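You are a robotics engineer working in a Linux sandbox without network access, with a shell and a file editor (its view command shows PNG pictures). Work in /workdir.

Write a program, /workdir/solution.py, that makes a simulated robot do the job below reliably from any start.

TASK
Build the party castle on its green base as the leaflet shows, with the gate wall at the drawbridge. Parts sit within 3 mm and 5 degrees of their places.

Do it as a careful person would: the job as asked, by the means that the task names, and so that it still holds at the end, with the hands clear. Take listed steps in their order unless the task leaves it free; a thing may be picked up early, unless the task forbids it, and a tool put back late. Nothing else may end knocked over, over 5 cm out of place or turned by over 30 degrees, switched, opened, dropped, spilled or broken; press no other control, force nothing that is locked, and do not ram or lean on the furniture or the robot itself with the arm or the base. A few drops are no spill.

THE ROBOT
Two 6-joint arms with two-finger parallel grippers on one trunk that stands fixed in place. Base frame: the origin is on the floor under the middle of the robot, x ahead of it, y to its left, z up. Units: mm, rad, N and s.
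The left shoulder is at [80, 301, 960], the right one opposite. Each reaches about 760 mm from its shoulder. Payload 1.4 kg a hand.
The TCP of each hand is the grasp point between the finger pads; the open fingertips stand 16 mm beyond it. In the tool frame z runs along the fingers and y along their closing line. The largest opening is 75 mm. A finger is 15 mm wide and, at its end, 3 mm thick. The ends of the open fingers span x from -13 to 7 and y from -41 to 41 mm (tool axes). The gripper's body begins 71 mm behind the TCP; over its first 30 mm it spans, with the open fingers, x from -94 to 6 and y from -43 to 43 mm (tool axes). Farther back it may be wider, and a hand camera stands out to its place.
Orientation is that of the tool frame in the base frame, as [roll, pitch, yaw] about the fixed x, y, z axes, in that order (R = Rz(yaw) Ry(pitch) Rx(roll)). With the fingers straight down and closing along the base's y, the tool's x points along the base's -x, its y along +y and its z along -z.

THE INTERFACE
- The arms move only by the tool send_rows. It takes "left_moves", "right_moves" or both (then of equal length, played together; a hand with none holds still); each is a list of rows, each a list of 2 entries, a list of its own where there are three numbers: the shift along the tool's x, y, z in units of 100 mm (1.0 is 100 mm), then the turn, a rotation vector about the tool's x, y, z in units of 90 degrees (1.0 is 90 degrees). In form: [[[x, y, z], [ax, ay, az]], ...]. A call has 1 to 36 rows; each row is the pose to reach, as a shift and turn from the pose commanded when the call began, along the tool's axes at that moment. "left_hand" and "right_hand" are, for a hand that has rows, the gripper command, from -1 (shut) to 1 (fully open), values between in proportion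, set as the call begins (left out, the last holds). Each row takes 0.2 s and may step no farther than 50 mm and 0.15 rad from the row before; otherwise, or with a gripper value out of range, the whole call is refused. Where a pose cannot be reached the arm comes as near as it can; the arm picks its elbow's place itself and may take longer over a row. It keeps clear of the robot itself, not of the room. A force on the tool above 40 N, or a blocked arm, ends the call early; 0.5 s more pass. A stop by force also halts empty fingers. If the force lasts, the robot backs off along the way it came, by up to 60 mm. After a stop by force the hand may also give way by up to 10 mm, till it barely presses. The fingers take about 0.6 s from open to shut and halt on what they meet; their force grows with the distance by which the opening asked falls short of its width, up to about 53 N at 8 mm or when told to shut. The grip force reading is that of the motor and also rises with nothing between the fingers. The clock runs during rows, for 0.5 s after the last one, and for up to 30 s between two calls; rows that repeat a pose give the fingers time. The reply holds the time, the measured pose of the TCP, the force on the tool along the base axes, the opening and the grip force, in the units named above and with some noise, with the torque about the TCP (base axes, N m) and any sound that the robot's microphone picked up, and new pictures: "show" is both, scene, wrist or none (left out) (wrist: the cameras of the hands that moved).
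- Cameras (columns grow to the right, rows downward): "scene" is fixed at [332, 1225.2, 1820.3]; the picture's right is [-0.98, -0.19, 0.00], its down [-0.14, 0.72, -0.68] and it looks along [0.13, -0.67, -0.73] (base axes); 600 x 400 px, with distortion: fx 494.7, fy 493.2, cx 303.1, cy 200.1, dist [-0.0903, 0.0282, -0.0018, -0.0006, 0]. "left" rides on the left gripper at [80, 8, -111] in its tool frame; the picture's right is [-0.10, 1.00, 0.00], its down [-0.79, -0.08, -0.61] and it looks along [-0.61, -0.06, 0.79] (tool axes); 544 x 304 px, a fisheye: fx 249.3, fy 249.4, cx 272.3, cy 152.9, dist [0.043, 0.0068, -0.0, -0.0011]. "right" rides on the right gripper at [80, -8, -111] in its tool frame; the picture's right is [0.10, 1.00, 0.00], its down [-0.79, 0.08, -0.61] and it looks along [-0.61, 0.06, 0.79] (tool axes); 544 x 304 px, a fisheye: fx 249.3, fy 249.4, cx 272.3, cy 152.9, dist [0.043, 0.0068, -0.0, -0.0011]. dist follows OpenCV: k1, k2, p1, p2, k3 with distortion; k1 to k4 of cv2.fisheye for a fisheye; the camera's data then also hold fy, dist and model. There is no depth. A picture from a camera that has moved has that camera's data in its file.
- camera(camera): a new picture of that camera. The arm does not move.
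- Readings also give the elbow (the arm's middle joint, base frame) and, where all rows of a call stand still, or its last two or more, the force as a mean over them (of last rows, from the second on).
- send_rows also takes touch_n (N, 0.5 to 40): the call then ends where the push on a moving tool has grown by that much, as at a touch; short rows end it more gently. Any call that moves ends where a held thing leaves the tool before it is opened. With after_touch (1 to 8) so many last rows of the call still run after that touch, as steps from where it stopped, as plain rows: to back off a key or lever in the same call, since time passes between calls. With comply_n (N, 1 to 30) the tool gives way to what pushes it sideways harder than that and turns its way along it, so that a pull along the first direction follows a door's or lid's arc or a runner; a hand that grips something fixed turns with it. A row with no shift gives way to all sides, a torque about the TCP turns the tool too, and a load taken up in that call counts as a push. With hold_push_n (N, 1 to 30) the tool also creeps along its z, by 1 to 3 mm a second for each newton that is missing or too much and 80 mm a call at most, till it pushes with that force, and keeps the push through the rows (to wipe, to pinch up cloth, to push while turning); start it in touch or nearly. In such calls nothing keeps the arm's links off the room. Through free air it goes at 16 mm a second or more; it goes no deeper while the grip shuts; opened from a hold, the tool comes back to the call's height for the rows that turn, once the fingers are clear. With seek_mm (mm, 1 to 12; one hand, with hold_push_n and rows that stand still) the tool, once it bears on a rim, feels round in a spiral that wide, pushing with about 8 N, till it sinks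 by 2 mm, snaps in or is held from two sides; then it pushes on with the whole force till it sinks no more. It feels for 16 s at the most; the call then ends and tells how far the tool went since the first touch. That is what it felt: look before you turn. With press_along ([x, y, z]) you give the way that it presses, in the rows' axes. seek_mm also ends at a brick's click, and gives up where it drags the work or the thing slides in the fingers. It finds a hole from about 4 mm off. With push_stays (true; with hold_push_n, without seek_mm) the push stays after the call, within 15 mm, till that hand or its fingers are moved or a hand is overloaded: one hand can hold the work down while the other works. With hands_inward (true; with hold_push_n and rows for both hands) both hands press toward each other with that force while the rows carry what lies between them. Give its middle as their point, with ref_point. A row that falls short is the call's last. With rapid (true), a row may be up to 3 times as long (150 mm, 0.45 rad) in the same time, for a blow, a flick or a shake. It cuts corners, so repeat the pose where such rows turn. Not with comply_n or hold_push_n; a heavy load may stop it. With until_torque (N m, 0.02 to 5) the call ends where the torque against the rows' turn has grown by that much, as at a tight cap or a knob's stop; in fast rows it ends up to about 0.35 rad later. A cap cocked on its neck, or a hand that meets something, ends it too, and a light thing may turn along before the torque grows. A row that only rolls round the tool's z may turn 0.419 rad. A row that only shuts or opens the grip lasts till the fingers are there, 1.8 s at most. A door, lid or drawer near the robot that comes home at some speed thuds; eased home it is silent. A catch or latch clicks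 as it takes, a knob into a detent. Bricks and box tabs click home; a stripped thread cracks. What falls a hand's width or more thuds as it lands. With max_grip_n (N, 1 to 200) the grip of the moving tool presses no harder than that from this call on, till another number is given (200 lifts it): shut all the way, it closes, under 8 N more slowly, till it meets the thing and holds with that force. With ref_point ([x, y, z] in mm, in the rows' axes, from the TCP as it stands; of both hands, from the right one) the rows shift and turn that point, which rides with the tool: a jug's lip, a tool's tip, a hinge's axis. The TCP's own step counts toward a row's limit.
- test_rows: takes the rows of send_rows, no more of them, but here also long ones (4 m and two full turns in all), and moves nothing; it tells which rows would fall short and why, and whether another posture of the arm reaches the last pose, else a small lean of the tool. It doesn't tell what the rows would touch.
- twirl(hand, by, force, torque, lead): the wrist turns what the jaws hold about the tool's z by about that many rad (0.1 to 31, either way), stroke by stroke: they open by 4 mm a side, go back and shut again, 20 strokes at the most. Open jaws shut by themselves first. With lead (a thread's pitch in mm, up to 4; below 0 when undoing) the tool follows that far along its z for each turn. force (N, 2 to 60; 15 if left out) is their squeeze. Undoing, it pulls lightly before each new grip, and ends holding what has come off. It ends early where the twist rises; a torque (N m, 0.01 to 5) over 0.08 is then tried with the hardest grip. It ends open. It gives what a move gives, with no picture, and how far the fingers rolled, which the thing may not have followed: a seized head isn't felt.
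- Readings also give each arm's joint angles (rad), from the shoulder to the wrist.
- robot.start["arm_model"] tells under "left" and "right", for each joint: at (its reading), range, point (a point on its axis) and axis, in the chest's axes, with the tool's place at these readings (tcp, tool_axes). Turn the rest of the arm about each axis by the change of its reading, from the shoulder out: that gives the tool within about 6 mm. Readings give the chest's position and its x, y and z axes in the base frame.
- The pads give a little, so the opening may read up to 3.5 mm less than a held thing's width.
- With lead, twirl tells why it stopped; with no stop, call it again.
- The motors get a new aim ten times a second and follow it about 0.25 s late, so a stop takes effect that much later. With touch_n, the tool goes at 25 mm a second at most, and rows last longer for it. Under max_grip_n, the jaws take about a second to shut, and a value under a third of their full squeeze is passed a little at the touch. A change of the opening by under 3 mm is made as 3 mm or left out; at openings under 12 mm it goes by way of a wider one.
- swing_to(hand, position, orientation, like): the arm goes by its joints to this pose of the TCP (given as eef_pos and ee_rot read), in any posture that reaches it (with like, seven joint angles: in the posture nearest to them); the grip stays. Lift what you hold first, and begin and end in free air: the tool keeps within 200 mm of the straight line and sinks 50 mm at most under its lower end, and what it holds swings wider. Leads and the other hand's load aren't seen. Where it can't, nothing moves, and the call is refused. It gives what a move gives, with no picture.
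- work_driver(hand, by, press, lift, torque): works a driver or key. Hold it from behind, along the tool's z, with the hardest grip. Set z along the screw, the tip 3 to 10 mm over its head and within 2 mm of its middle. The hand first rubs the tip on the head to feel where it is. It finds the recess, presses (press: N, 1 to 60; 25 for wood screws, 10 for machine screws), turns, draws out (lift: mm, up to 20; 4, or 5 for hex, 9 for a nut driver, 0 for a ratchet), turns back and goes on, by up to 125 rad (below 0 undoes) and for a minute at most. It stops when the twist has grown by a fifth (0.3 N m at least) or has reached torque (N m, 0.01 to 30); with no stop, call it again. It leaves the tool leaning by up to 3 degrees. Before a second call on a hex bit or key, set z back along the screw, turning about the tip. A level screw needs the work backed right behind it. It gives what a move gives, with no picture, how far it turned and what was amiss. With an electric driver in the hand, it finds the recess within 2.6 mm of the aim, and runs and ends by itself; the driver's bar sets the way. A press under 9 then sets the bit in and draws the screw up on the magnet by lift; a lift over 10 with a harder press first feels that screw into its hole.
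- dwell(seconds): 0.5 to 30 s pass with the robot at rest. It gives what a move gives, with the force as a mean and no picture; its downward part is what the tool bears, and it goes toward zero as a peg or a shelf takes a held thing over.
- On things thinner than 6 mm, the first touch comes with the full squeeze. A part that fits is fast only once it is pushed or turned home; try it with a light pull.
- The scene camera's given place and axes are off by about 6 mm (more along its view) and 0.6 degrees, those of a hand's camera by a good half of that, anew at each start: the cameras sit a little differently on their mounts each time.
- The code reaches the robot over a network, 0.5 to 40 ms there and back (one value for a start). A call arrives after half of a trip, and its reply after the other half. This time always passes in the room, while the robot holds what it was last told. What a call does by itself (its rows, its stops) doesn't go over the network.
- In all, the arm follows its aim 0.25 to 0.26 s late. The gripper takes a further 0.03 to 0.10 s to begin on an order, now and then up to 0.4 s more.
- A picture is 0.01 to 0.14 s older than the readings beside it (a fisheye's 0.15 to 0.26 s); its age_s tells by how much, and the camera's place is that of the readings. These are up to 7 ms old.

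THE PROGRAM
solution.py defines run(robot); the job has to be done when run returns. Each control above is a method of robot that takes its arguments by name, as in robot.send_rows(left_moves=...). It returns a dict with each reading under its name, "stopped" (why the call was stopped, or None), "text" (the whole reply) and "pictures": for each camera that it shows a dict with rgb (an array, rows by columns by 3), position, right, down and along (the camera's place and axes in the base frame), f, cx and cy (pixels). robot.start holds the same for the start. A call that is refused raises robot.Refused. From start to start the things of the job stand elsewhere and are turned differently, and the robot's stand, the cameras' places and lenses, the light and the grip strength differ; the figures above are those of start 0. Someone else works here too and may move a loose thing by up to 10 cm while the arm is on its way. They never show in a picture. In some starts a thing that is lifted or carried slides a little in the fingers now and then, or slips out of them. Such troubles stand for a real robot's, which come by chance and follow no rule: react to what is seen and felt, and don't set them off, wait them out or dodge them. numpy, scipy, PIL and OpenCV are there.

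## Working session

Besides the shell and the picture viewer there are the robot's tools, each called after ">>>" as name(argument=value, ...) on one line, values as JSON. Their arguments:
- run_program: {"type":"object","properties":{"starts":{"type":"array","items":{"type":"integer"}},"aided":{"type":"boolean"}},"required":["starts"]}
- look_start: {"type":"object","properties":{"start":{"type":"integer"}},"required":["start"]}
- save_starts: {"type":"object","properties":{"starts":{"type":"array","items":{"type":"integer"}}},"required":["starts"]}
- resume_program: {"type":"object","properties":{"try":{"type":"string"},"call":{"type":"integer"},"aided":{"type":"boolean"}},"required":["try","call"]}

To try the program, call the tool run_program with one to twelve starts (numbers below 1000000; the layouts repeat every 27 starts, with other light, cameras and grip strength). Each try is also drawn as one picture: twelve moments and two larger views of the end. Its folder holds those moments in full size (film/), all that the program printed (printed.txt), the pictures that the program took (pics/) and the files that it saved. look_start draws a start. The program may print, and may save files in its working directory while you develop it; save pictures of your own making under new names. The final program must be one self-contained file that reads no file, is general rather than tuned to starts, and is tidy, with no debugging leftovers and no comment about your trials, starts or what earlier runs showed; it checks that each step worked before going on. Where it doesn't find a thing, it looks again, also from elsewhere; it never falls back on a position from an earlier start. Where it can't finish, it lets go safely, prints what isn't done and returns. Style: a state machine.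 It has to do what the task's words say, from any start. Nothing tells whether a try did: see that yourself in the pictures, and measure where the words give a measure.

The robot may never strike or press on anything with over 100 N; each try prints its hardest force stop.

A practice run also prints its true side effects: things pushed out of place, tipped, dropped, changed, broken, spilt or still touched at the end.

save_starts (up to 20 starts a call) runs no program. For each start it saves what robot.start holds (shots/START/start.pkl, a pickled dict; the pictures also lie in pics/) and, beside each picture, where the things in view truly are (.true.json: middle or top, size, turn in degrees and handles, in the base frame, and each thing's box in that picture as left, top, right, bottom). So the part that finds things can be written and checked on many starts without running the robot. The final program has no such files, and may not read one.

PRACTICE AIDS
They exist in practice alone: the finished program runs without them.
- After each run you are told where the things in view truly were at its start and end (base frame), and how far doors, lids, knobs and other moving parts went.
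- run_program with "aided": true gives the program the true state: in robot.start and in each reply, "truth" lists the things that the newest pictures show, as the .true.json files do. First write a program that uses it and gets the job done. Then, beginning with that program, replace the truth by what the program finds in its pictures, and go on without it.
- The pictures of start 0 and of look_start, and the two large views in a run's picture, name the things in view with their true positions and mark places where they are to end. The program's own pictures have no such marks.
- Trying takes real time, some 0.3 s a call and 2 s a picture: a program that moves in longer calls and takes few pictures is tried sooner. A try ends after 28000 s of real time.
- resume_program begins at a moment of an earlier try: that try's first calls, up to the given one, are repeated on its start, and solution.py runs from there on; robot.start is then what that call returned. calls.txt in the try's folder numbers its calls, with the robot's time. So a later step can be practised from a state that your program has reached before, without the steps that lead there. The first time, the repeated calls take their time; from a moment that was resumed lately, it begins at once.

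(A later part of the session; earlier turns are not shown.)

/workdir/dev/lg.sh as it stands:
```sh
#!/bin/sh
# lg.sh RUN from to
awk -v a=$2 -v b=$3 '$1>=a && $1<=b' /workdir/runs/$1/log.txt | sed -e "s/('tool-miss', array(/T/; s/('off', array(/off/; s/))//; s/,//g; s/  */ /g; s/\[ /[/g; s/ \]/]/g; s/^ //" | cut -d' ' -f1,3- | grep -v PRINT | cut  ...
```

```bash
cd /workdir && cat src/j_planning.py
```

```text
# ---------------------------------------------------------------- grasps and plans

SNUG = 3.5  # the least clearance of a hand at a grasp unless there is no other way, in mm
BACK_OFF, LIFT, HOVER = 55.0, 34.0, 14.0
FLAG_DEPTH = 21.0

# A way to hold a part: the tool's pose and the point between the pads in the part's frame, the part's width there,
# how much wider the fingers are to open, and how little it is liked.
Grasp = collections.namedtuple("Grasp", "tool pinch width spare cost")


def grasp(pinch, pad, axes, width, spare, cost):
    return Grasp(frame(pinch, axes) @ frame(np.negative(pad)), np.array(pinch, float), width, spare, cost)


def tower_grasps():
    return [grasp((0, 0, height), (-5, 0, 2), tool_axes(0.0, tilt * DEG), 2 * TOWER_HALF, 26,
                  min(((tilt - 20) / 40) ** 2, 5 + abs(tilt) / 60) + abs(72 - height) / 25)
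            for height in (84, 72, 56, 42, 28) for tilt in np.arange(-150, 151, 7.5)]


def wall_grasps(height):
    faces = [grasp((x, 0, height - depth), (-3, 0, 7), tool_axes(0.0, tilt * DEG), WALL_THICK, 26,
                   ((tilt - 20) / 40) ** 2 + abs(x) / 25 + (26 - depth) / 16)
             for depth in (13, 26) for x in (-42, -28, -14, 0, 14, 28, 42) for tilt in np.arange(-60, 91, 7.5)]
    flat = rotation(X * math.pi / 2)
    edges = [grasp((x, 0, height / 2), (6 * np.sign(tilt), 0, 14.5), flat @ tool_axes(0.0, tilt * DEG), height, 13, 8)
             for x in (-30, 30) for tilt in (-30, -15, 0, 15, 30, 45)]
    return faces + edges * (height < FULL_OPENING - 8)


def roof_grasps():
    return [grasp((0, 0, 2.5 + 6 * (abs(math.cos(tilt)) + abs(math.sin(tilt)))), (0, 0, 10), tool_axes(0.0, tilt),
                  2 * ROOF_RADIUS, 21, ((tilt / DEG - 15) / 40) ** 2) for tilt in np.arange(-150, 151, 7.5) * DEG]


def flag_grasps():
    return [grasp((2, 0, 50), (-2, 0, 7), tool_axes(heading, tilt * DEG), 2 * POLE_RADIUS, 24, ((tilt - 20) / 40) ** 2)
            for heading in (0.0, math.pi) for tilt in np.arange(-45, 91, 7.5)]


def skews(axis, most, step, price):
    """Turns by which the fingers may stand askew to a part, which then turns into line as they shut; with their costs."""
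    return [(rotation(axis * sign * angle * DEG), price * (angle / most) ** 1.5 + 0.5, angle * DEG)
            for angle in np.arange(step, most + 1, step) for sign in (-1, 1)]


class Handling:
    """How a kind of part may be gripped and put down, and how exactly it has to be brought to its place."""

    def __init__(self, grasps, symmetry, askew, force, play, levers, rests, regrasp, makeshifts=()):
        """`levers` tell how many mm of the play a rad of lean and a rad of turn use up. `rests` are the leans and turns
        in which it may be set down, and `regrasp` is the cost of that. `makeshifts` are the ways to let it go before
        it is home, each as its lean, its turn, how far it still has to slide, and the cost of that."""
        self.grasps, self.force, self.play, self.rests, self.regrasp = grasps, force, play, rests, regrasp
        self.sturdy = regrasp < 20  # whether it can be set down anywhere without risk
        self.weights = np.array([1, 1, 1, levers[0], levers[0], levers[1]])
        self.tools = np.array([each.tool for each in grasps])
        self.pinches = np.array([each.pinch for each in grasps])
        self.costs = np.array([each.cost for each in grasps])
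        self.openings = np.array([each.width + each.spare for each in grasps])
        self.releases = np.minimum(self.openings, [each.width + 18 for each in grasps])
        self.symmetries = np.array([turn(Z, k * 2 * math.pi / symmetry) for k in range(symmetry)])
        self.skews = [(np.eye(3), 0.0, 0.0), *askew]
        self.makeshifts = [(0, 0, 0, 0.0), *makeshifts]


WALL_MAKESHIFTS = [(0, 0, short, short / 5) for short in (8, 16, 24, 32)] + [
    (sign * lean, 0, short, 5 + 1.5 * lean) for lean, short in ((3, 40), (6, 62), (9, 72)) for sign in (-1, 1)]
FLAG_MAKESHIFTS = [(sign * lean, 0, 0, 1 + lean / 2) for lean in (3, 6) for sign in (-1, 1)] + [
    (0, sign * angle, 0, 6 + angle / 8) for angle in (20, 40, 60) for sign in (-1, 1)]
TOWER_SKEWS = skews(Z, 24, 12, 3) + skews(X, 30, 10, 4)
TOWER_SKEWS += [(first @ second, 4 + cost + more, max(angle, other)) for first, cost, angle in skews(Z, 24, 12, 3)
                for second, more, other in skews(X, 30, 15, 4)]
RACK_PLAY = 5 * DEG  # a wall that is taken more askew than this wedges in its rack
WALL_SKEWS = [(twist, cost + (30 if angle > RACK_PLAY else 4), angle) for twist, cost, angle in skews(X, 24, 4, 14)]
SHORT_GRIPS = [(0, 0.0), (12, 3.0)]  # how far the fingers may stop short on a tower, and the cost of that
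UPRIGHT = [(0, yaw) for yaw in range(0, 360, 45)]
ROOF_HANDLING = Handling(roof_grasps(), 24, [], 25, 0.8, (15, 0), UPRIGHT[:1], 12)
HANDLING = {
    "tower": Handling(tower_grasps(), 4, TOWER_SKEWS, 30, 0.55, (14, 22),
                      [(0, yaw) for yaw in (0, 30, 60)] + [(90, yaw) for yaw in range(0, 360, 30)], 12),
    "wall": Handling(wall_grasps(WALL_HEIGHT), 2, WALL_SKEWS, 25, 0.7, (28, 53), UPRIGHT[:4], 60, WALL_MAKESHIFTS),
    "gate": Handling(wall_grasps(GATE_HEIGHT), 2, WALL_SKEWS, 25, 0.7, (28, 53), UPRIGHT[:4], 60, WALL_MAKESHIFTS),
    "blue roof": ROOF_HANDLING, "purple roof": ROOF_HANDLING,
    "flag": Handling(flag_grasps(), 1, skews(Z, 56, 8, 5), 20, 0.6, (12, 7), UPRIGHT, np.inf, FLAG_MAKESHIFTS),
}


class Slot:
    """A place in the castle: the part's pose in the base's frame, how far above that it enters its socket,
    grooves or hole, and the places whose parts hold it."""

    def __init__(self, name, kind, pose, depth, supports=()):
        self.name, self.kind, self.pose, self.depth, self.supports = name, kind, pose, depth, supports


CORNERS = ("front left", "front right", "back right", "back left")
TOWER_TOP = TOWER_HEIGHT - SOCKET_DEPTH
TOWERS = [Slot(f"{name} tower", "tower", standing(x, y, -SOCKET_DEPTH), SOCKET_DEPTH) for name, (x, y) in zip(CORNERS, SOCKETS)]
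WALLS = [Slot(name, kind, standing(*np.add(SOCKETS[i - 1], SOCKETS[i]) / 2, 0, (i + 1) % 2 * math.pi / 2), TOWER_TOP,
              (TOWERS[i - 1], TOWERS[i]))
         for i, (name, kind) in enumerate([("left wall", "wall"), ("gate", "gate"), ("right wall", "wall"), ("back wall", "wall")])]
ROOFS = [Slot(f"{name} roof", f"{colour} roof", shifted(tower.pose, Z * TOWER_HEIGHT), PEG_HEIGHT, (tower,))
         for name, tower, colour in zip(CORNERS, TOWERS, ("purple", "blue", "purple", "blue"))]
FLAGS = [Slot(f"{name} flag", "flag", shifted(roof.pose, Z * (ROOF_HEIGHT - FLAG_DEPTH)), FLAG_DEPTH, (roof,))
         for name, roof in zip(CORNERS, ROOFS)]
STEPS = [TOWERS, [WALLS[0], *WALLS[2:]], [WALLS[1]], ROOFS, FLAGS]

# A way to let go of a part: its pose then, the heights above that to come down through, and the cost.
Way = collections.namedtuple("Way", "pose rises cost")


def slot_ways(base, slot):
    for lean, twist, short, cost in HANDLING[slot.kind].makeshifts:
        mouth = base.pose @ slot.pose @ standing(0, 0, slot.depth, twist * DEG)
        top = slot.depth - short + HOVER
        yield Way(mouth @ turn(X, lean * DEG) @ frame(Z * (short - slot.depth)),
                  np.linspace(top, 0, math.ceil(top / 30), endpoint=False), cost)


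def backed_off(tools, distance):
    """Tool poses drawn away from a part, half upward and half back along the fingers."""
    poses = np.array(tools)
    poses[..., :3, 3] += distance * unit(Z - poses[..., :3, 2])
    return poses


def ease(arm, bodies, tools, opening, rises, daring=False):
    """The cost of coming to each tool pose, of leaving it, and of rising from it by the given heights; inf if it can't.
    With `daring`, the last margins are given up."""
    costs, index = np.full(len(tools), np.inf), np.arange(len(tools))
    moves = [lambda poses: poses, lambda poses: backed_off(poses, BACK_OFF), lambda poses: backed_off(poses, 20)]
    moves += [functools.partial(shifted, shift=Z * rise) for rise in rises]
    postures, slack = [], np.full(len(tools), 1.0)
    for move in moves:
        joints = np.full((len(tools), 6), np.nan)
        joints[index] = arm.calibration.backward(move(tools[index]))
        slack[index] = np.minimum(slack[index], arm.calibration.leeway(joints[index]))
        index = index[slack[index] > (-0.05 if daring else -0.02)]
        postures.append(joints)
    space, room = Space(arm, bodies + arm.other.bodies(arm.other.parked), opening), np.full(len(tools), 12.0)
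    for joints in postures:
        if len(index):
            room[index] = np.minimum(room[index], space.clearance(joints[index], 12.0))
            index = index[room[index] >= (-2.0 if daring else 1.0)]
    costs[index] = (4 * ((12 - room) / 8.5) ** 2 + 10 * np.maximum(0, SNUG - room)
                    + 3 * np.maximum(0, 1 - slack / 0.3) ** 2 + 800 * np.maximum(0, -slack))[index]
    return costs


class Options:
    """For each arm and each grasp of a part, the cheapest way found to have the hand there."""

    def __init__(self, handling):
        self.handling = handling
        self.costs = np.full((2, len(handling.grasps)), np.inf)
        self.details = {}

    def offer(self, arms, bodies, pose, tools, openings, rises, cost, skew=0.0):
        """Tries tool poses, given in the part's frame, and keeps those that are cheaper than what is known."""
        poses = pose @ self.handling.symmetries
        for (side, arm), opening in itertools.product(enumerate(arms), np.unique(openings)):
            grasps = np.flatnonzero((openings == opening) & (self.costs[side] > cost))
            if len(grasps):
                tried = (poses[:, None] @ tools[grasps]).reshape(-1, 4, 4)
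                costs = cost + ease(arm, bodies, tried, opening, rises).reshape(len(poses), -1)
                for index, best, least in zip(grasps, costs.argmin(0), costs.min(0)):
                    if least < self.costs[side, index]:
                        self.costs[side, index] = least
                        self.details[side, index] = Take(arm, self.handling.grasps[index], poses[best], tools[index],
                                                         opening, max(rises), skew)


# How a part is taken: `pose` is the one of its equivalent poses that `tool` is given in.
Take = collections.namedtuple("Take", "arm grasp pose tool opening lift skew")


def pick_options(arms, bodies, part, lift):
    """The ways to take a part where it is."""
    handling = HANDLING[part.kind]
    options = Options(handling)
    for (short, price), (twist, cost, angle) in itertools.product(SHORT_GRIPS[:1 + (part.kind == "tower")], handling.skews):
        tools = handling.tools @ frame(-Z * short)
        tools[:, :3, :3] = twist @ tools[:, :3, :3]
        tools[:, :3, 3] = handling.pinches + (tools[:, :3, 3] - handling.pinches) @ twist.T
        openings = np.minimum(handling.openings + 6 * round(9 * math.sin(angle)), FULL_OPENING)
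        options.offer(arms, bodies + [part], part.pose, tools, openings, [lift], cost + price, angle)
    return options


def put_options(arms, bodies, kind, ways):
    """The ways to let go of a part; where it then rests freely, they are also ways to take it up again."""
    handling = HANDLING[kind]
    options = Options(handling)
    for way in ways:
        options.offer(arms, bodies, way.pose, handling.tools, handling.releases, way.rises, way.cost)
    return options


def cheapest(first, second):
    """The cost of the best grasp that suits both, and how it is taken."""
    total = first.costs + second.costs + 2 * first.handling.costs
    return total.min(), first.details.get(np.unravel_index(total.argmin(), total.shape))


def best_way(arm, bodies, ways):
    """The best way to let go of what an arm holds, with the one of the equivalent poses that suits it; or None."""
    handling, ways = HANDLING[arm.load.kind], list(ways)
    poses = np.array([way.pose for way in ways])[:, None] @ handling.symmetries
    costs = np.array([way.cost + ease(arm, bodies, own @ inverse(arm.hold), arm.release, way.rises, daring=True)
                      for way, own in zip(ways, poses)])
    way, symmetry = np.unravel_index(costs.argmin(), costs.shape)
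    return ways[way]._replace(pose=poses[way, symmetry]) if np.isfinite(costs.min()) else None


FLAG_SKIN = np.vstack([solid.skin(1.5)[0] for solid in SHAPES["flag"].solids])


def flag_offsets(tools, pose, twist):
    """How far each point of a flag lies from the middle of the fingers, toward the one that would turn it back by `twist`,
    for each tool pose; NaN for points that the pads would pass by."""
    x, y, z = np.moveaxis((apply(pose, FLAG_SKIN) - tools[:, None, :3, 3]) @ tools[:, :3, :3], -1, 0)
    sides = np.sign(twist * tools[:, :3, 1] @ pose[:3, 1])
    return np.where((z < 16) & (x < 6) & (x > -6 - 0.88 * (16 - z)), sides[:, None] * y, np.nan)


def touching(tool, pose, twist):
    """The opening at which a finger meets a flag."""
    return 2 * np.fmax.reduce(flag_offsets(tool[None], pose, twist)[0])


def way_to_turn(arms, bodies, flag, twist):
    """The best place for a hand to turn a flag back by `twist` with one finger, while the other stays clear; or None."""
    goal = flag.pose @ turn(Z, -twist)
    tools = np.array([goal @ frame((radius, 0, FLAG_HEIGHT - PENNANT_HEIGHT / 2), tool_axes(heading * DEG, tilt * DEG)) @ frame(-Z * 7)
                      for radius in (20, 26) for tilt in range(-45, 91, 15) for skew in range(-60, 61, 10)
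                      for heading in (skew, skew + 180)])
    offsets = flag_offsets(tools, goal, twist)
    front, back = np.fmax.reduce(offsets, 1), np.fmin.reduce(offsets, 1)
    levers = np.where(offsets > front[:, None] - 1.5, FLAG_SKIN[:, 0], np.inf).min(1)
    squareness = tools[:, :3, 1] @ goal[:3, 1]
    tools[:, :3, 3] += (np.sign(twist * squareness) * ((front + back) / 2 - 8))[:, None] * tools[:, :3, 1]
    start = np.fmax.reduce(flag_offsets(tools, flag.pose, twist), 1)
    usable = (levers > 10) & (start < FULL_OPENING / 2 - 5)
    tools, costs = tools[usable], (80 / levers + 3 / squareness ** 2 + 2 * tools[:, 2, 2])[usable]
    costs = np.array([costs + ease(arm, bodies + [flag], tools, FULL_OPENING, []) + ease(arm, bodies, tools, 18, []) for arm in arms])
    if not np.isfinite(costs).any():
        return None
    side, best = np.unravel_index(costs.argmin(), costs.shape)
    return Take(arms[side], None, goal, inverse(goal) @ tools[best], FULL_OPENING, 0.0, 0.0)


def ranked_jobs(now, later):
    """Pairs of a slot and a part, best first, from their costs at present and once the other slots are filled."""
    slots, parts = (list(dict.fromkeys(pair[k] for pair in now)) for k in (0, 1))

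    def total(pair):
        others = [slot for slot in slots if slot is not pair[0]]
        spare = [part for part in parts if part is not pair[1]] + [None] * (len(slots) - len(parts))
        return 1.05 * now[pair] + min(sum(later.get(other, 1000) for other in zip(others, order))
                                      for order in itertools.permutations(spare))

    return sorted(now, key=total)


def rough_cost(pick, put):
    """The cost of taking a part to a slot, with a guess at that of setting it down on the way, or of changing hands."""
    picks, puts = np.minimum(pick.costs.min(1), 60), np.minimum(put.costs.min(1), 60)
    return min(cheapest(pick, put)[0], 2.5 * min(pick.handling.regrasp, 100) + min((picks + puts).min(), 25 + picks.min() + puts.min()))


def squared(hold, grasp):
    """A part's pose in the tool frame once the fingers have turned it into line and pushed it to their middle."""
    pinch, normal = apply(hold, grasp.pinch), hold[:3, :3] @ grasp.tool[:3, 1]
    twist = unit(cross(normal, Y)) * math.acos(min(1.0, normal[1]))
    return frame(pinch * [1, 0, 1], rotation(twist) @ hold[:3, :3]) @ frame(-grasp.pinch)


def nearest_like(pose, kind, other):
    """Of the poses in which a part looks the same, the one nearest to another."""
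    return min(pose @ HANDLING[kind].symmetries, key=lambda each: norm(difference(each, other)[3:]))
```

```bash
cd /workdir && dev/lg.sh 053_start206 150 460 190 | grep -vE "^[0-9]+ (fit|shake|line|look)" | head -70
```

```text
151 castle base 133:143/213:243 [0.1 -0.1 0.1] part 202:216/166:186 cam 1.8 0.6 off [-0.1 -0. -0.1 -0.1 0.1 -0.6] true [-1 -8 0] L0 Y-1
151 CHOOSE
151 -> front right tower [652 640 785] left pinch [0. 0. 72.] tilt 60 in part 60 skew 12 open 75.0 rest None cpu 2
151 APPROACH
156 GRASP
156 confirm tower True [0.2 -3.9 -2.5 -0.4 -0.4 -0.8] 175:193 T[-141.3 -10.7 129. 1.3 19.4 -1.3] true [5 -6 3] L0 Y0
158 confirm tower True [-0.6 2.3 -1.5 0. 0.2 0.3] 172:189/103:108 T[-28.2 -0.3 49.1 -0.1 0.1 -0.1] true [6 -8 4] L0 Y-0
160 confirm tower True [2.2 0.5 4.1 0.2 -0.1 0.1] 179:197/108:114/112:119 T[-9.5 0.6 25.2 0.6 -0.9 -0.3] true [4 -9 0] L0 Y-0
162 confirm tower True [-2.2 -0.7 -3.1 -0.1 0.2 0.] 175:193/96:111/109:116/114:135 T[3.9 3.4 13.1 0.8 -1.2 -0.] true [6 -8 3] L0 Y-0
168 trim F [-10.1 -7.4 2.8]
169 grip 0 -> 43.8 F [-11.6 -7.3 3.3]
171 grip 0 -> 43.8 F [11.3 9.5 -4.4] sag 19.1
172 hold [-3.7 1.3 0.2 0.6 0.6 -1.4] 93:146 43.8 true [5 -7 4] L2 Y-1
172 CHOOSE
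172 CARRY
173 TROUBLE stopped in row 6 (left hand): the held thing left the tool; the commanded pose is now the measured one
173 RECOVER
176 CHOOSE
176 INSPECT
181 TRULY MOVED castle tower [631. 618. 779.]
191 seen None 310:425/318:333/311:360/337:356 true [-1 -8 0] L0 Y-0
191 seen back right tower 259:280/48:48/192:256/185:199 [0. -0.2 0.1 0.3 0. -1.1] true [-2 -8 0] L0 Y-0
191 CHOOSE
191 TAKE_STOCK
196 found tower[644 623 796]L0 [('leaflet' [777 499]) ('rack' [549 -172]) ('stand' [522 448])] missing {}
196 CHOOSE
196 -> front left tower [644 623 796] left pinch [0. 0. 72.] tilt 53 in part 52 skew 0 open 70.0 rest None cpu 2
196 APPROACH
198 confirm tower False [0. 0. 0. 0. 0. 0.] 24:312 true [-14 -6 -18] L60 Y-3
198 GONE [('tower' [644 623 796] 'true [-14 -6 -18] L60 Y-3')]
198 CHOOSE
198 TAKE_STOCK
203 found tower[646 628 769]L5 [('leaflet' [777 499]) ('rack' [549 -172]) ('stand' [522 448])] missing {}
203 CHOOSE
203 -> front left tower [646 628 769] left pinch [0. 0. 72.] tilt 54 in part 52 skew 0 open 70.0 rest None cpu 2
203 APPROACH
206 GRASP
206 confirm tower None [0. 0. 0. 0. 0. 0.] 2:170 T[-101.6 6.6 126. 11.2 14.6 18.4] true [-15 -11 9] L60 Y0
208 confirm tower False [0. 0. 0. 0. 0. 0.] 26:174/7:146 T[-27.4 -1.9 52.9 0.3 0.2 0.6] true [-15 -11 9] L60 Y0
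209 CHOOSE
209 TAKE_STOCK
214 found tower[631 626 787]L0 [('leaflet' [777 499]) ('rack' [549 -172]) ('stand' [522 448])] missing {}
214 CHOOSE
214 -> front left tower [631 626 787] left pinch [0. 0. 72.] tilt 52 in part 52 skew 0 open 70.0 rest None cpu 2
214 APPROACH
217 GRASP
217 confirm tower None [0. 0. 0. 0. 0. 0.] 2:221 T[-91.9 72.5 114. 19.2 16.1 1.9] true [-1 -9 -9] L60 Y-1
219 confirm tower False [0. 0. 0. 0. 0. 0.] 53:276/10:151 T[-25.5 -1.4 46.5 0.6 0.7 0.1] true [-1 -9 -9] L60 Y-1
220 CHOOSE
220 TAKE_STOCK
225 found tower[635 620 795]L15 [('leaflet' [777 499]) ('rack' [549 -172]) ('stand' [522 448])] missing {}
225 CHOOSE
225 -> front right tower [635 620 795] left pinch [0. 0. 72.] tilt 56 in part 68 skew 0 open 70.0 rest None cpu 2
225 APPROACH
227 confirm tower False [0. 0. 0. 0. 0. 0.] 30:222 true [-5 -3 -16] L60 Y2
227 GONE [('tower' [635 620 795] 'true [-5 -3 -16] L60 Y2')]
227 CHOOSE
227 TAKE_STOCK
232 found tower[641 625 787]L8 [('leaflet' [777 499]) ('rack' [549 -172]) ('stand' [522 448])] missing {}
232 CHOOSE
232 -> front left tower [641 625 787] left pinch [0. 0. 72.] tilt 54 in part 52 skew 0 open 70.0 rest None cpu 2
232 APPROACH
235 GRASP
235 confirm tower None [0. 0. 0. 0. 0. 0.] 0:166 T[-105.2 52.8 129.6 -1.9 11. 25.2] true [-11 -7 -9] L60 Y2
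237 confirm tower False [0. 0. 0. 0. 0. 0.] 1:156/12:160 T[-25.9 -3.9 46.4 -0.5 0.6 1.] true [-11 -7 -9] L60 Y2
238 CHOOSE
238 TAKE_STOCK
243 found [('leaflet' [777 499]) ('rack' [549 -172]) ('stand' [522 448])] missing {'tower': 1}
254 found [('leaflet' [777 499]) ('rack' [549 -172]) ('stand' [522 448])] missing {'tower': 1}
289 found [('leaflet' [777 499]) ('rack' [549 -172]) ('stand' [522 448])] missing {'tower': 1}
```

```bash
cd /workdir && dev/lg.sh 053_start206 290 460 190 | tail -30; ls runs/053_start206; cat runs/053_start206/printed.txt | tail -5; sed -n 165,178p runs/053_start206/calls.txt | cut -c1-220
```

```text
414 hold [-1.7 -0.7 -1. 0.2 -0.5 -1.5] 174:181 43.8 true [3 -6 2] L90 Y37
414 CHOOSE
414 CARRY
415 POST_OBSERVER
418 LINE_UP
420 castle base 25:32/187:210 [0.4 0.4 -0.1] part 156:182/160:163 cam 1.9 3.6 true [-2 -8 0] L2 Y0
421 shake_to F [-2.2 0.7 1.9]
423 castle base 45:55/172:202 [-0.1 -0.1 0.2] part 131:182/150:156 cam 2.6 1.4 off [-4.3 1.5 11.1 0.7 0.7 89.5] true [-1 -8 0] L1 Y1
423 miss [-5.52 1.86 0.07 1.21 -0.52] h 3.1 hold [0.4 1.2 2.8 0.5 0.4 1.5]
424 shake_to F [-1.7 1.2 0.7]
426 castle base 41:51/169:193 [0.2 0.1 -0.] part 134:182/149:157 cam 1.6 1.2 true [-1 -8 -1] L0 Y0
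426 miss [-3.96 1.98 0.05 0.68 0.27] h 5.6 hold [0.1 1. 3.3 0.3 0.2 1.2]
427 shake [4 5]
429 castle base 39:45/172:197 [0.2 0.1 -0.1] part 137:182/148:157 cam 2.6 1.3 true [-1 -8 -1] L1 Y0
429 miss [-1.35 0.47 -0.08 -0.18 0.03] h 10.0 hold [-0.3 1. 3.8 0.5 -0.1 1.3]
430 shake [4]
432 castle base 39:44/174:200 [-0.3 -0.1 0.] part 123:182/153:156 cam 2.8 1.6 true [-1 -8 0] L1 Y1
432 miss [-0.24 0.01 -0.25 -0.04 -0.39] h 11.1 hold [0.1 0.8 3.4 0.7 0.2 1.3]
433 dip F [-4.7 2.1 4.5]
435 castle base 47:57/160:191 [-0.1 -0.1 -0.1] part 131:182/130:145 cam 2.0 1.3 off [0.5 -0.2 5.9 -0.6 0. 90.2] true [-1 -9 0] L1 Y0
435 PUSH_HOME
438 castle base 46:54/158:190 [0.2 0.1 -0.] part 140:182/148:157 cam 2.9 1.4 off [0.5 0.7 7.4 1.4 1.7 90.5] true [-1 -8 0] L2 Y0
441 castle base 36:45/157:192 [0.1 0.1 0.] part 152:182/147:158 cam 2.9 1.4 off [0.4 1. 6.8 1. 1.1 90.4] true [-1 -9 -1] L1 Y-1
444 castle base 18:33/154:191 [0.3 0. 0.1] part 143:180/129:139 cam 2.9 1.3 off [0.1 1.1 0.4 0.5 0.2 89.9] true [-1 -10 0] L0 Y-0
445 grip 62.0 -> 61.8 F [-2. 0.7 4.2]
446 CHECK_PLACE
448 castle base 3:7/159:194 [-0.2 -0.5 0.] part 119:131/198:206 cam 1.8 1.7 off [0.3 1. -0.7 -0.2 0.1 0.] true [-1 -9 1] L0 Y-0
448 CHOOSE
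448 FINISH
452 END placed 3 troubles 1 cpu 67
calls.txt
ck_119.pkl
ck_151.pkl
ck_172.pkl
ck_173.pkl
ck_176.pkl
ck_191.pkl
ck_196.pkl
ck_198.pkl
ck_203.pkl
ck_209.pkl
ck_214.pkl
ck_220.pkl
ck_225.pkl
ck_227.pkl
ck_232.pkl
ck_238.pkl
ck_325.pkl
ck_343.pkl
ck_368.pkl
ck_389.pkl
ck_395.pkl
ck_414.pkl
ck_448.pkl
ck_98.pkl
end.pkl
film
film.png
fits.pkl
log.txt
pics
printed.txt
solution.py
views_243.pkl
views_254.pkl
views_289.pkl
views_325.pkl
3 placed
165 313.0 s send_rows
166 314.1 s send_rows
167 315.2 s send_rows
168 316.4 s send_rows
169 319.7 s send_rows
170 321.6 s send_rows
171 322.7 s send_rows
172 322.7 s camera
173 325.6 s send_rows
174 326.9 s send_rows
175 328.6 s send_rows
176 330.8 s send_rows
177 331.5 s swing_to
178 335.0 s send_rows
```

```bash
cd /workdir && cat src/g_driver.py && cat dev/m_run.py
```

```text
# ---------------------------------------------------------------- driving an arm

DRAG = np.array([7.5, 21.0, 15.0, 13.0, 11.5, 11.5]) * 1e-3  # how far a moving joint trails its aim
DROOP = np.array([0.0, 3.0, 4.0, 0.0, 0.0, 0.0]) * 1e-3  # how far it hangs beyond its aim in the mean
SWING = np.array([9.5, 0.0, 17.0, -17.0, 17.0, 15.0]) * 1e-3  # the size of the swings that shake a joint loose
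SCATTER = np.array([1.8, 0.0, 3.5, 2.0, 1.3, 1.4]) * 1e-3  # how far from its aim a shaken joint comes to rest
SHOULDER, WIND = np.eye(6)[1], 0.026  # the joint that lowers the hand, and the lead with which it just moves
ROW_LIMIT, ROW_SHIFT, ROW_TURN = 36, 48.0, 0.14


class Trouble(Exception):
    """A step did not work, and things may no longer be where they were."""


class Arm:
    """One arm with its gripper and camera. Postures are true joint angles unless they are named `read` or `aim`."""

    def __init__(self, robot, side):
        self.robot, self.side, self.sign = robot, side, SIDES[side]
        self.note(robot.start)
        self.aim = self.read
        self.adrift = True  # whether the robot may be commanded to another pose than that of the aim
        self.picture = robot.start["pictures"][side]
        self.given_mount = inverse(forward(self.sign, self.read)) @ camera_pose(self.picture)
        self.calibration = Calibration(self.sign, self.given_mount)
        self.parked = backward(self.sign, frame((250, 390 * self.sign, 1020), tool_axes(0.4 * self.sign, 0.1)))
        self.other = None  # the other arm
        self.load = None  # the part in the fingers
        self.hold = self.first_hold = None  # its pose in the tool frame, now and when it was taken
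        self.release = None  # the opening at which to let it go

    def note(self, reply):
        axes = Rotation.from_euler("xyz", reply[self.side + "_ee_rot"]).as_matrix()
        self.read = backward(self.sign, frame(reply[self.side + "_eef_pos"], axes))
        self.opening = min(max(reply[self.side + "_grip_width"], 0.0), FULL_OPENING)
        self.force = np.array(reply[self.side + "_contact_force"])

    @property
    def strain(self):
        return np.clip(self.aim - self.read, -2.5 * DRAG, 2.5 * DRAG)

    @property
    def joints(self):
        return self.calibration.true_joints(self.read, self.strain)

    @property
    def tool(self):
        return self.calibration.forward(self.joints)

    def bodies(self, joints=None, opening=None):
        """The arm as it stands, or as it would in another posture, for what it obstructs and hides."""
        joints = self.joints if joints is None else joints
        tool = self.calibration.forward(joints)
        places = apply(self.calibration.root, links(self.sign, joints)[1])
        return [Body(tool, hand_shape(round(self.opening if opening is None else opening))), Body(tool, wrist_shape(self.sign)),
                *(limb(start, end, radius) for start, end, radius in zip(places, places[1:], LIMB_RADII))]

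    def synchronise(self):
        """Makes the pose that the robot is commanded to known, by commanding the one it stands at."""
        tool = forward(self.sign, self.read)
        with contextlib.suppress(self.robot.Refused):
            reply = self.robot.swing_to(hand=self.side, position=tool[:3, 3].tolist(),
                                        orientation=Rotation.from_matrix(tool[:3, :3]).as_euler("xyz").tolist())
            self.aim, self.adrift = self.read, bool(reply["stopped"])
            self.note(reply)

    def send(self, aims, opening=None, **options):
        """Plays motor aims as rows, filling in more where a step is too long."""
        rows, last = [], self.aim
        for aim in aims:
            step = difference(forward(self.sign, aim), forward(self.sign, last))
            count = math.ceil(max(1.0, 1.04 * norm(step[:3]) / ROW_SHIFT, 1.04 * norm(step[3:]) / ROW_TURN))
            rows += [last + (aim - last) * (k + 1) / count for k in range(count)]
            last = aim
        if opening is not None:
            options[self.side + "_hand"] = float(np.clip(2 * opening / FULL_OPENING - 1, -1, 1))
        for first in range(0, len(rows), ROW_LIMIT):
            batch = np.array(rows[first:first + ROW_LIMIT])
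            steps = inverse(forward(self.sign, self.aim)) @ forward(self.sign, batch)
            moves = [[(step[:3, 3] / 100).tolist(), (rotvec(step[:3, :3]) / (math.pi / 2)).tolist()] for step in steps]
            reply = self.robot.send_rows(**{self.side + "_moves": moves}, **options)
            self.note(reply)
            fault = reply["stopped"] or next((line for line in reply["text"].splitlines() if "out of reach" in line), None)
            self.aim = self.read if fault else batch[-1]
            if self.load:
                self.load.pose = self.tool @ self.hold
            if fault:
                self.adrift = True
                raise Trouble(fault)

    def aim_for(self, joints, way=0.0):
        """The motor aims that bring the joints to these angles when they come moving in this way (-1 to 1 each)."""
        return joints - self.calibration.bias(joints) - DROOP + DRAG * way

    def follow(self, path, pace):
        """Goes along a path at `pace` mm a row (one value, or one for each posture), leading each joint by its drag."""
        gone = travel(self.sign, path)
        pace = np.minimum(pace, 12 + 0.9 * np.minimum(gone, gone[-1] - gone))
        times = np.concatenate([[0], np.cumsum(np.diff(gone) * 2 / (pace[1:] + pace[:-1]))])
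        moments = np.linspace(0, times[-1], math.ceil(times[-1]) + 1)
        rows = np.stack([np.interp(moments, times, angles) for angles in path.T], -1)
        ways = np.clip(np.diff(rows, axis=0) / 6e-4, -1, 1)
        aims = list(self.aim_for(rows[1:], ways))
        self.send(aims + aims[-1:] * 2 + [self.aim_for(rows[-1], 0.6 * ways[-1])])

    def within_reach(self, tool, count=17):
        """Tool poses on the straight way to a pose and their postures, as far along it as the arm can get."""
        start, step = self.tool, difference(tool, self.tool)
        tools = np.array([nudge(start, step * share) for share in np.linspace(0, 1, count)])
        postures = np.vstack([self.joints, self.calibration.backward(tools[1:])])
        leeways = self.calibration.leeway(postures)
        reached = np.cumprod(leeways > min(-0.1, leeways[0] - 0.01)).sum()
        return tools[:reached], postures[:reached]

    def line(self, tool, pace):
        """Takes the tool straight to a pose."""
        path = self.within_reach(tool, 9)[1]
        if len(path) < 9:
            raise Trouble("a straight move is out of reach")
        self.follow(path, pace)

    def trim(self, tool):
        """Edges the joints that are off toward a pose nearby."""
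        goal = self.calibration.backward(tool)
        for _ in range(6):
            miss = np.nan_to_num(goal - self.joints)
            off, way = abs(miss) > [0.0022, 0.002, 0.0025, 0.004, 0.005, 0.01], np.sign(miss)
            if not off.any():
                break
            lead = np.maximum(way * (self.aim + DROOP - self.read), 0.6 * DRAG) + np.clip(0.8 * abs(miss), 0.003, 0.015)
            aim = np.where(off, self.read - DROOP + way * np.minimum(lead, 2.5 * DRAG), self.aim)
            self.send([(self.aim + aim) / 2, aim, aim])

    def shake_to(self, joints):
        """Comes to a posture from above, with the other joints swinging ever less about it, so that they end unstrained."""
        centre = self.aim_for(joints)
        leads = [-0.03 - WIND] * 3 + list(np.linspace(WIND - 0.03, WIND, 7))
        self.send([centre + SWING * size * (-1) ** (k + 1) + SHOULDER * lead
                   for k, (size, lead) in enumerate(zip(np.linspace(2.4, 0.5, 10), leads))]
                  + [centre + SHOULDER * WIND, centre + SHOULDER * WIND / 2])

    def shake(self, centre, chosen):
        """Shakes only the chosen joints to new aims; friction holds the others."""
        centre = np.where(chosen, centre, self.aim)
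        self.send([centre + SWING * chosen * size * (-1) ** (k + 1) for k, size in enumerate(np.linspace(1.9, 0.6, 16))]
                  + [centre] * 2)

    def dip(self, angle):
        """Lowers the hand by the shoulder alone, and presses a little if it doesn't get there."""
        goal, start = self.read[1] + angle, self.aim + SHOULDER * (self.read - DROOP - self.aim)
        self.send([start + SHOULDER * (WIND + angle * share) for share in (0.25, 0.5, 0.75, 1, 1)])
        for _ in range(3):
            if goal - self.read[1] > 0.0025:
                self.send([self.aim + SHOULDER * min(goal - self.read[1], 0.008)] * 2)

    def slopes(self):
        """How the held part's pose changes with each joint's angle."""
        poses = self.calibration.forward(self.joints + 1e-4 * np.vstack([np.zeros(6), np.eye(6)])) @ self.hold
        return np.array([difference(pose, poses[0]) for pose in poses[1:]]).T * 1e4

    def dipped(self, height):
        """The angle of the dip that brings the held part to a height, and the part's pose then."""
        angle, rate, back = 0.0, self.slopes()[2, 1], inverse(self.tool) @ self.load.pose
        for _ in range(4):
            pose = self.calibration.forward(self.joints + SHOULDER * angle) @ back
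            angle += (height - pose[2, 3]) / rate
        return angle, pose

    def grip(self, opening, rows=4, **options):
        self.send([self.aim] * rows, opening, **options)

    def gripper(self):
        """The hand as its own camera has it."""
        return Body(inverse(self.calibration.mount), hand_shape(round(self.opening)))

    def camera(self, joints):
        return Camera(self.picture, self.calibration.forward(joints) @ self.calibration.mount, self.gripper(), TRUNK)

    def look(self):
        self.picture = self.robot.camera(camera=self.side)["pictures"][self.side]
        view = View(self.picture, self.calibration.camera(self.read, self.strain), self.gripper(), TRUNK + self.other.bodies())
        view.arm, view.read, view.strain = self, self.read, self.strain
        return view


def finest_step(slopes, miss, play):
    """Which of the light joints to shake, and by how much, so that the least is left of a miss when the shoulder has dipped.
    Each joint that is shaken adds its scatter. None if they can't make up for the miss."""
    plans = []
    for swing, pitch, roll, twist in list(itertools.product((False, True), repeat=4))[1:]:
        chosen = np.array([swing, False, False, pitch, roll, twist])
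        used = slopes * (chosen + SHOULDER)
        step = np.linalg.solve(used.T @ used + 4 * np.eye(6), -used.T @ miss)
        left = used @ step + miss
        plans.append((left @ left + ((used * SCATTER) ** 2).sum(), abs(left).max(), chosen, step * chosen))
    usable = [plan for plan in plans if plan[1] < 0.75 * play and abs(plan[3]).max() < 0.04]
    return min(usable, key=lambda plan: plan[0])[2:] if usable else (None, None)


def run(robot):
    opt=dict(l.split('=') for l in open('/workdir/dev/options.txt').read().split())
    resumed=robot.start.get('clock',0)>0.5
    rec=Recorder(robot); LOG=open('log.txt','w',buffering=1); FITS=[]; t0=time.process_time()
    def log(*a): print(f'{rec.calls:4d} {rec.clock:6.0f}',*a,file=LOG)
    G_['log']=log
    if resumed:
        b=take(opt['resume'],rec); rec.calls=b.call; state=getattr(b,b.state)
        for a in b.arms: a.note(robot.start)
        for k,v in dict(unchecked=[],excess=None,origin=None).items(): b.__dict__.setdefault(k,v)
        for s,p in b.placed.items():
            if getattr(p,'stance',None) is None: p.stance=inverse(b.base.pose)@p.pose if s in FLAGS+ROOFS else s.pose
    else: b=Builder(rec); state=b.prepare
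    cur=['']
    NAME={'tower':'castle tower','wall':'castle wall','gate':'gate wall','flag':'castle flag','base':'castle base'}
    def things(t): return t['things'] if isinstance(t,dict) and 'things' in t else [x for v in t.values() for x in things(v)] if isinstance(t,dict) else t
    def true(p):
        if rec.truth is None: return ''
        T=[t for t in things(rec.truth) if t['name']==NAME.get(p.kind,'tower roof')]; c=p.centre
        if not T: return 'true?'
        t=min(T,key=lambda t:norm(t['centre']-c)); per={'tower':90,'wall':180,'gate':180}.get(p.kind,360)
        return f"true {np.int32(np.round(t['centre']-c))} L{t['tilt']}"+('' if 'roof' in p.kind else f" Y{wrap(t['yaw']-yaw_of(p.pose)/DEG,per):.0f}")
    seen={}
    def watch(t):
        now={}
        for x in things(t): now.setdefault(x['name'],[]).append(np.array(x['centre']))
            for c in v:
                if k in seen and ('castle' in k or 'roof' in k or 'gate' in k) and min(norm(c-o) for o in seen[k])>4 and (b.part is None or norm(c-b.part.centre)>45) and (b.take is None or norm(c-b.arm.tool[:3,3])>75) and all(norm(c-q.centre)>9 for q in b.things()) and b.fixtures: log('   TRULY MOVED',k,c)
            seen.setdefault(k,[]).extend(c for c in v if all(norm(c-o)>1 for o in seen[k]))
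    rec.watch=watch
    if 'scene' in opt:
        def scene(r,kw):
            cv2.imwrite(f'sc_{rec.calls}.png',r['pictures']['scene']['rgb'][:,:,::-1]); log('   scene',[(k[0],len(v)) for k,v in kw.items() if k.endswith('moves')],*[np.int32(r[h+'_eef_pos']) for h in SIDES],*[np.round(r[h+'_joint angles'],2) for h in SIDES],*[np.int32(t['centre']) for t in things(r['truth']) if t['name'] in('castle tower','gate wall')])
            if rec.calls>=int(opt['scene']): raise Stop
        rec.scene=scene
    def patch(owner,name):
        def deco(g):
            f=owner[name] if isinstance(owner,dict) else getattr(owner,name)
            h=lambda *a,**k:g(f,*a,**k); h.__name__=name
            owner.__setitem__(name,h) if isinstance(owner,dict) else setattr(owner,name,h)
        return deco
    @patch(Arm,'look')
    def _(f,a):
        v=f(a); v.number=rec.calls; v.side=a.side; return v
    last=[None]
    @patch(G_,'fit')
    def _(f,*a,**k):
        r=f(*a,**k); last[0]=r[0]; return r
    def record(tag):
        by={}
        for s in last[0] or []:
            if len(s.points):
                m=np.full(len(s.points),np.nan); m[s.found]=s.misses()[0]
                by.setdefault((s.view.number,s.view.side),[]).append(np.column_stack([s.view.project(apply(s.body.pose,s.points)),m]).astype(np.float32))
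        for k,v in by.items(): FITS.append((tag,*k,np.vstack(v)))
    def agr(body): return '/'.join(f'{s.agreeing()}:{len(s.points)}' for s in last[0] if s.body is body)
    quiet=[0]
    @patch(Workshop,'gone')
    def _(f,w,v):
        quiet[0]=1; r=f(w,v); quiet[0]=0
        if r: log('   GONE',[(p.kind,np.int32(p.centre).tolist(),true(p)) for p in r])
        return r
    @patch(Workshop,'confirm')
    def _(f,w,th,views,*a,**k):
        p=th.pose; r=f(w,th,views,*a,**k)
        if views and (not quiet[0] or r is False):
            record(cur[0]); log('   confirm',th.kind,r,fmt(difference(th.pose,p)),agr(th),('tool-miss',fmt(difference(w.arm.tool,th.pose@w.take.tool))) if cur[0]=='grasp' and not w.arm.load else '',true(th))
        return r
    @patch(Workshop,'fit_castle')
    def _(f,w,views,part=None,*a,**k):
        if not a:
            w.p0=[v.pose for v in views],w.base.pose; r=f(w,views,part); record(cur[0])
            for s,q in [(None,w.base),*w.placed.items()]:
                if shown(r,q) is False or cur[0]=='inspect': log('   ABSENT' if shown(r,q) is False else '   seen',s and s.name,agr(q),fmt(difference(q.pose,w.base.pose@s.pose)) if s else '',true(q))
            return r
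        p,B=w.p0; r=f(w,views,part,*a,**k); record(cur[0])
        log('   castle base',agr(w.base),fmt(difference(w.base.pose,B))[[0,1,5]],'part',agr(part),'cam',*[norm(difference(v.pose,q)[:3]).round(1) for v,q in zip(views,p)],*(('off',fmt(difference(part.pose,w.seat(w.slot)))) if part and (cur[0]!='line_up' or part.pose[2,3]<w.entry()[2,3]+5) else ()),true(part))
        return r
    @patch(Workshop,'find_slide')
    def _(f,w,a,views):
        p=a.load.pose; f(w,a,views); d=difference(a.load.pose,p)
        if len(views)==1 or norm(d[:3])>3:
            last[0]=[Sighting(v,a.load,w.things()) for v in views]; [s.search(1.5) for s in last[0]]; record('slide')
            log('   SLID' if norm(d[:3])>5 else '   hold',fmt(d),agr(a.load),a.opening,true(a.load))
    @patch(Builder,'watch_flag')
    def _(f,w):
        r=f(w); log('   flag twist %.1f'%(w.twist/DEG),'lean %.1f'%(lean_of(w.part.pose)/DEG),agr(w.part),'tool-miss',fmt(difference(r,w.take.pose@w.take.tool)),'touch %.1f'%touching(r,w.part.pose,w.excess),true(w.part)); return r
    @patch(Builder,'look_at_flag')
    def _(f,w,views):
        r=f(w,views)
        if cur[0]=='check_flag': record('flag'); log('   look',w.slot.name,len(views),'twist %.1f'%(w.twist/DEG),'lean %.1f'%(lean_of(w.part.pose)/DEG),'share %.2f'%r,agr(w.part),true(w.part),*[np.round(unit(v.pose[:3,3]-w.part.centre)@w.part.pose[:3,:3],1) for v in views])
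        return r
    @patch(Arm,'send')
    def _(f,a,aims,*x,**k):
        a0=a.aim
        try: return f(a,aims,*x,**k)
        except Trouble as e:
            if 'reach' in str(e): keep((a.sign,a0,np.array(aims),a.other.read,str(e)),f'reach_{rec.calls}.pkl')
            raise
    @patch(Arm,'dipped')
    def _(f,a,h):
        r=f(a,h); log('     miss',np.round(difference(r[1],b.entry())*[1,1,1,1/DEG,1/DEG,1/DEG],2)[[0,1,3,4,5]],'h %.1f'%(a.load.pose[2,3]-h),'hold',fmt(difference(a.hold,inverse(b.take.grasp.tool)))); return r
    for n in('shake_to','dip','trim','shake'):
        @patch(Arm,n)
        def _(f,a,*x,n=n):
            r=f(a,*x); log('    ',n,*((np.flatnonzero(x[1])+1,) if n=='shake' else ('F',a.force))); return r
    @patch(Arm,'grip')
    def _(f,a,o,*x,**k):
        r=f(a,o,*x,**k)
        if cur[0] in('grasp','push_home','set_down','turn_flag'): log('   grip',o,'->',a.opening,'F',a.force,*(['sag %.1f'%(b.origin[2,3]+b.take.lift-a.tool[2,3])] if a.load and cur[0]=='grasp' else []))
        return r
    @patch(Workshop,'recognise')
    def _(f,w,views):
        n=len(w.parts); f(w,views); log('   found',*[f'{p.kind}{np.int32(p.centre)}L{lean_of(p.pose)/DEG:.0f}' for p in w.parts[n:]],[(x.kind,np.int32(x.pose[:2,3]).tolist()) for x in w.fixtures],'missing',dict(w.missing()))
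        if w.missing() and 'views' in opt or opt.get('views')=='2': keep(w,f'views_{rec.calls}.pkl')
    class Stop(Exception): pass
    STATES=[n for n in vars(Builder) if n in 'prepare take_stock choose approach grasp set_down carry line_up push_home check_place recover finish post_observer inspect turn_flag reach_flag check_flag'.split()]
    for n in STATES:
        @patch(Builder,n)
        def _(f,w,n=n):
            cur[0]=n
            if n in('choose','recover'):
                w.call=rec.calls; w.state=n; w.sightings=None; v=w.views; w.views=[]; keep(w,f'ck_{rec.calls}.pkl'); w.views=v
                with open('fits.pkl','wb') as o: pickle.dump(FITS,o)
            if len(w.placed)>=int(opt.get('parts',99)) and n=='choose' or w.troubles>int(opt.get('troubles',99)): raise Stop
            log(n.upper()); t=time.process_time()
            try: r=f(w)
            except (Trouble,w.refused) as e: log('  TROUBLE',e); w.said=getattr(w,'said',[])+[f'{rec.calls} {n} {e}'[:90]]; raise
            if n=='choose' and r==w.approach:
                k=w.take; T=k.pose@k.tool
                log('  ->',w.slot.name,np.int32(w.part.centre),k.arm.side,'pinch',k.grasp.pinch,'tilt %.0f'%(math.acos(-T[2,2])/DEG),'in part %.0f'%(math.acos(-k.grasp.tool[2,2])/DEG),'skew %.0f'%(k.skew/DEG),'open',k.opening,'rest',None if w.rest is None else (np.int32(w.rest[:3,3]),round(lean_of(w.rest)/DEG)),'cpu %.0f'%(time.process_time()-t))
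            return r
    G_['print']=lambda *a,**k:(__import__('builtins').print(*a,**k) if k else log('PRINT',*a))
    try: experiment(b) if 'experiment' in G_ else b.run(getattr(b,state.__name__ if not resumed else b.state))
    except Stop: pass
    except Exception: log(traceback.format_exc()); b.said=getattr(b,'said',[])+[traceback.format_exc()[-200:]]
    with open('fits.pkl','wb') as o: pickle.dump(FITS,o)
    b.views=[]; b.sightings=None; keep(b,'end.pkl')
    log('END placed',len(b.placed),'troubles',b.troubles,'cpu',round(time.process_time()-t0))
    __import__('builtins').print(len(b.placed),'placed')
```

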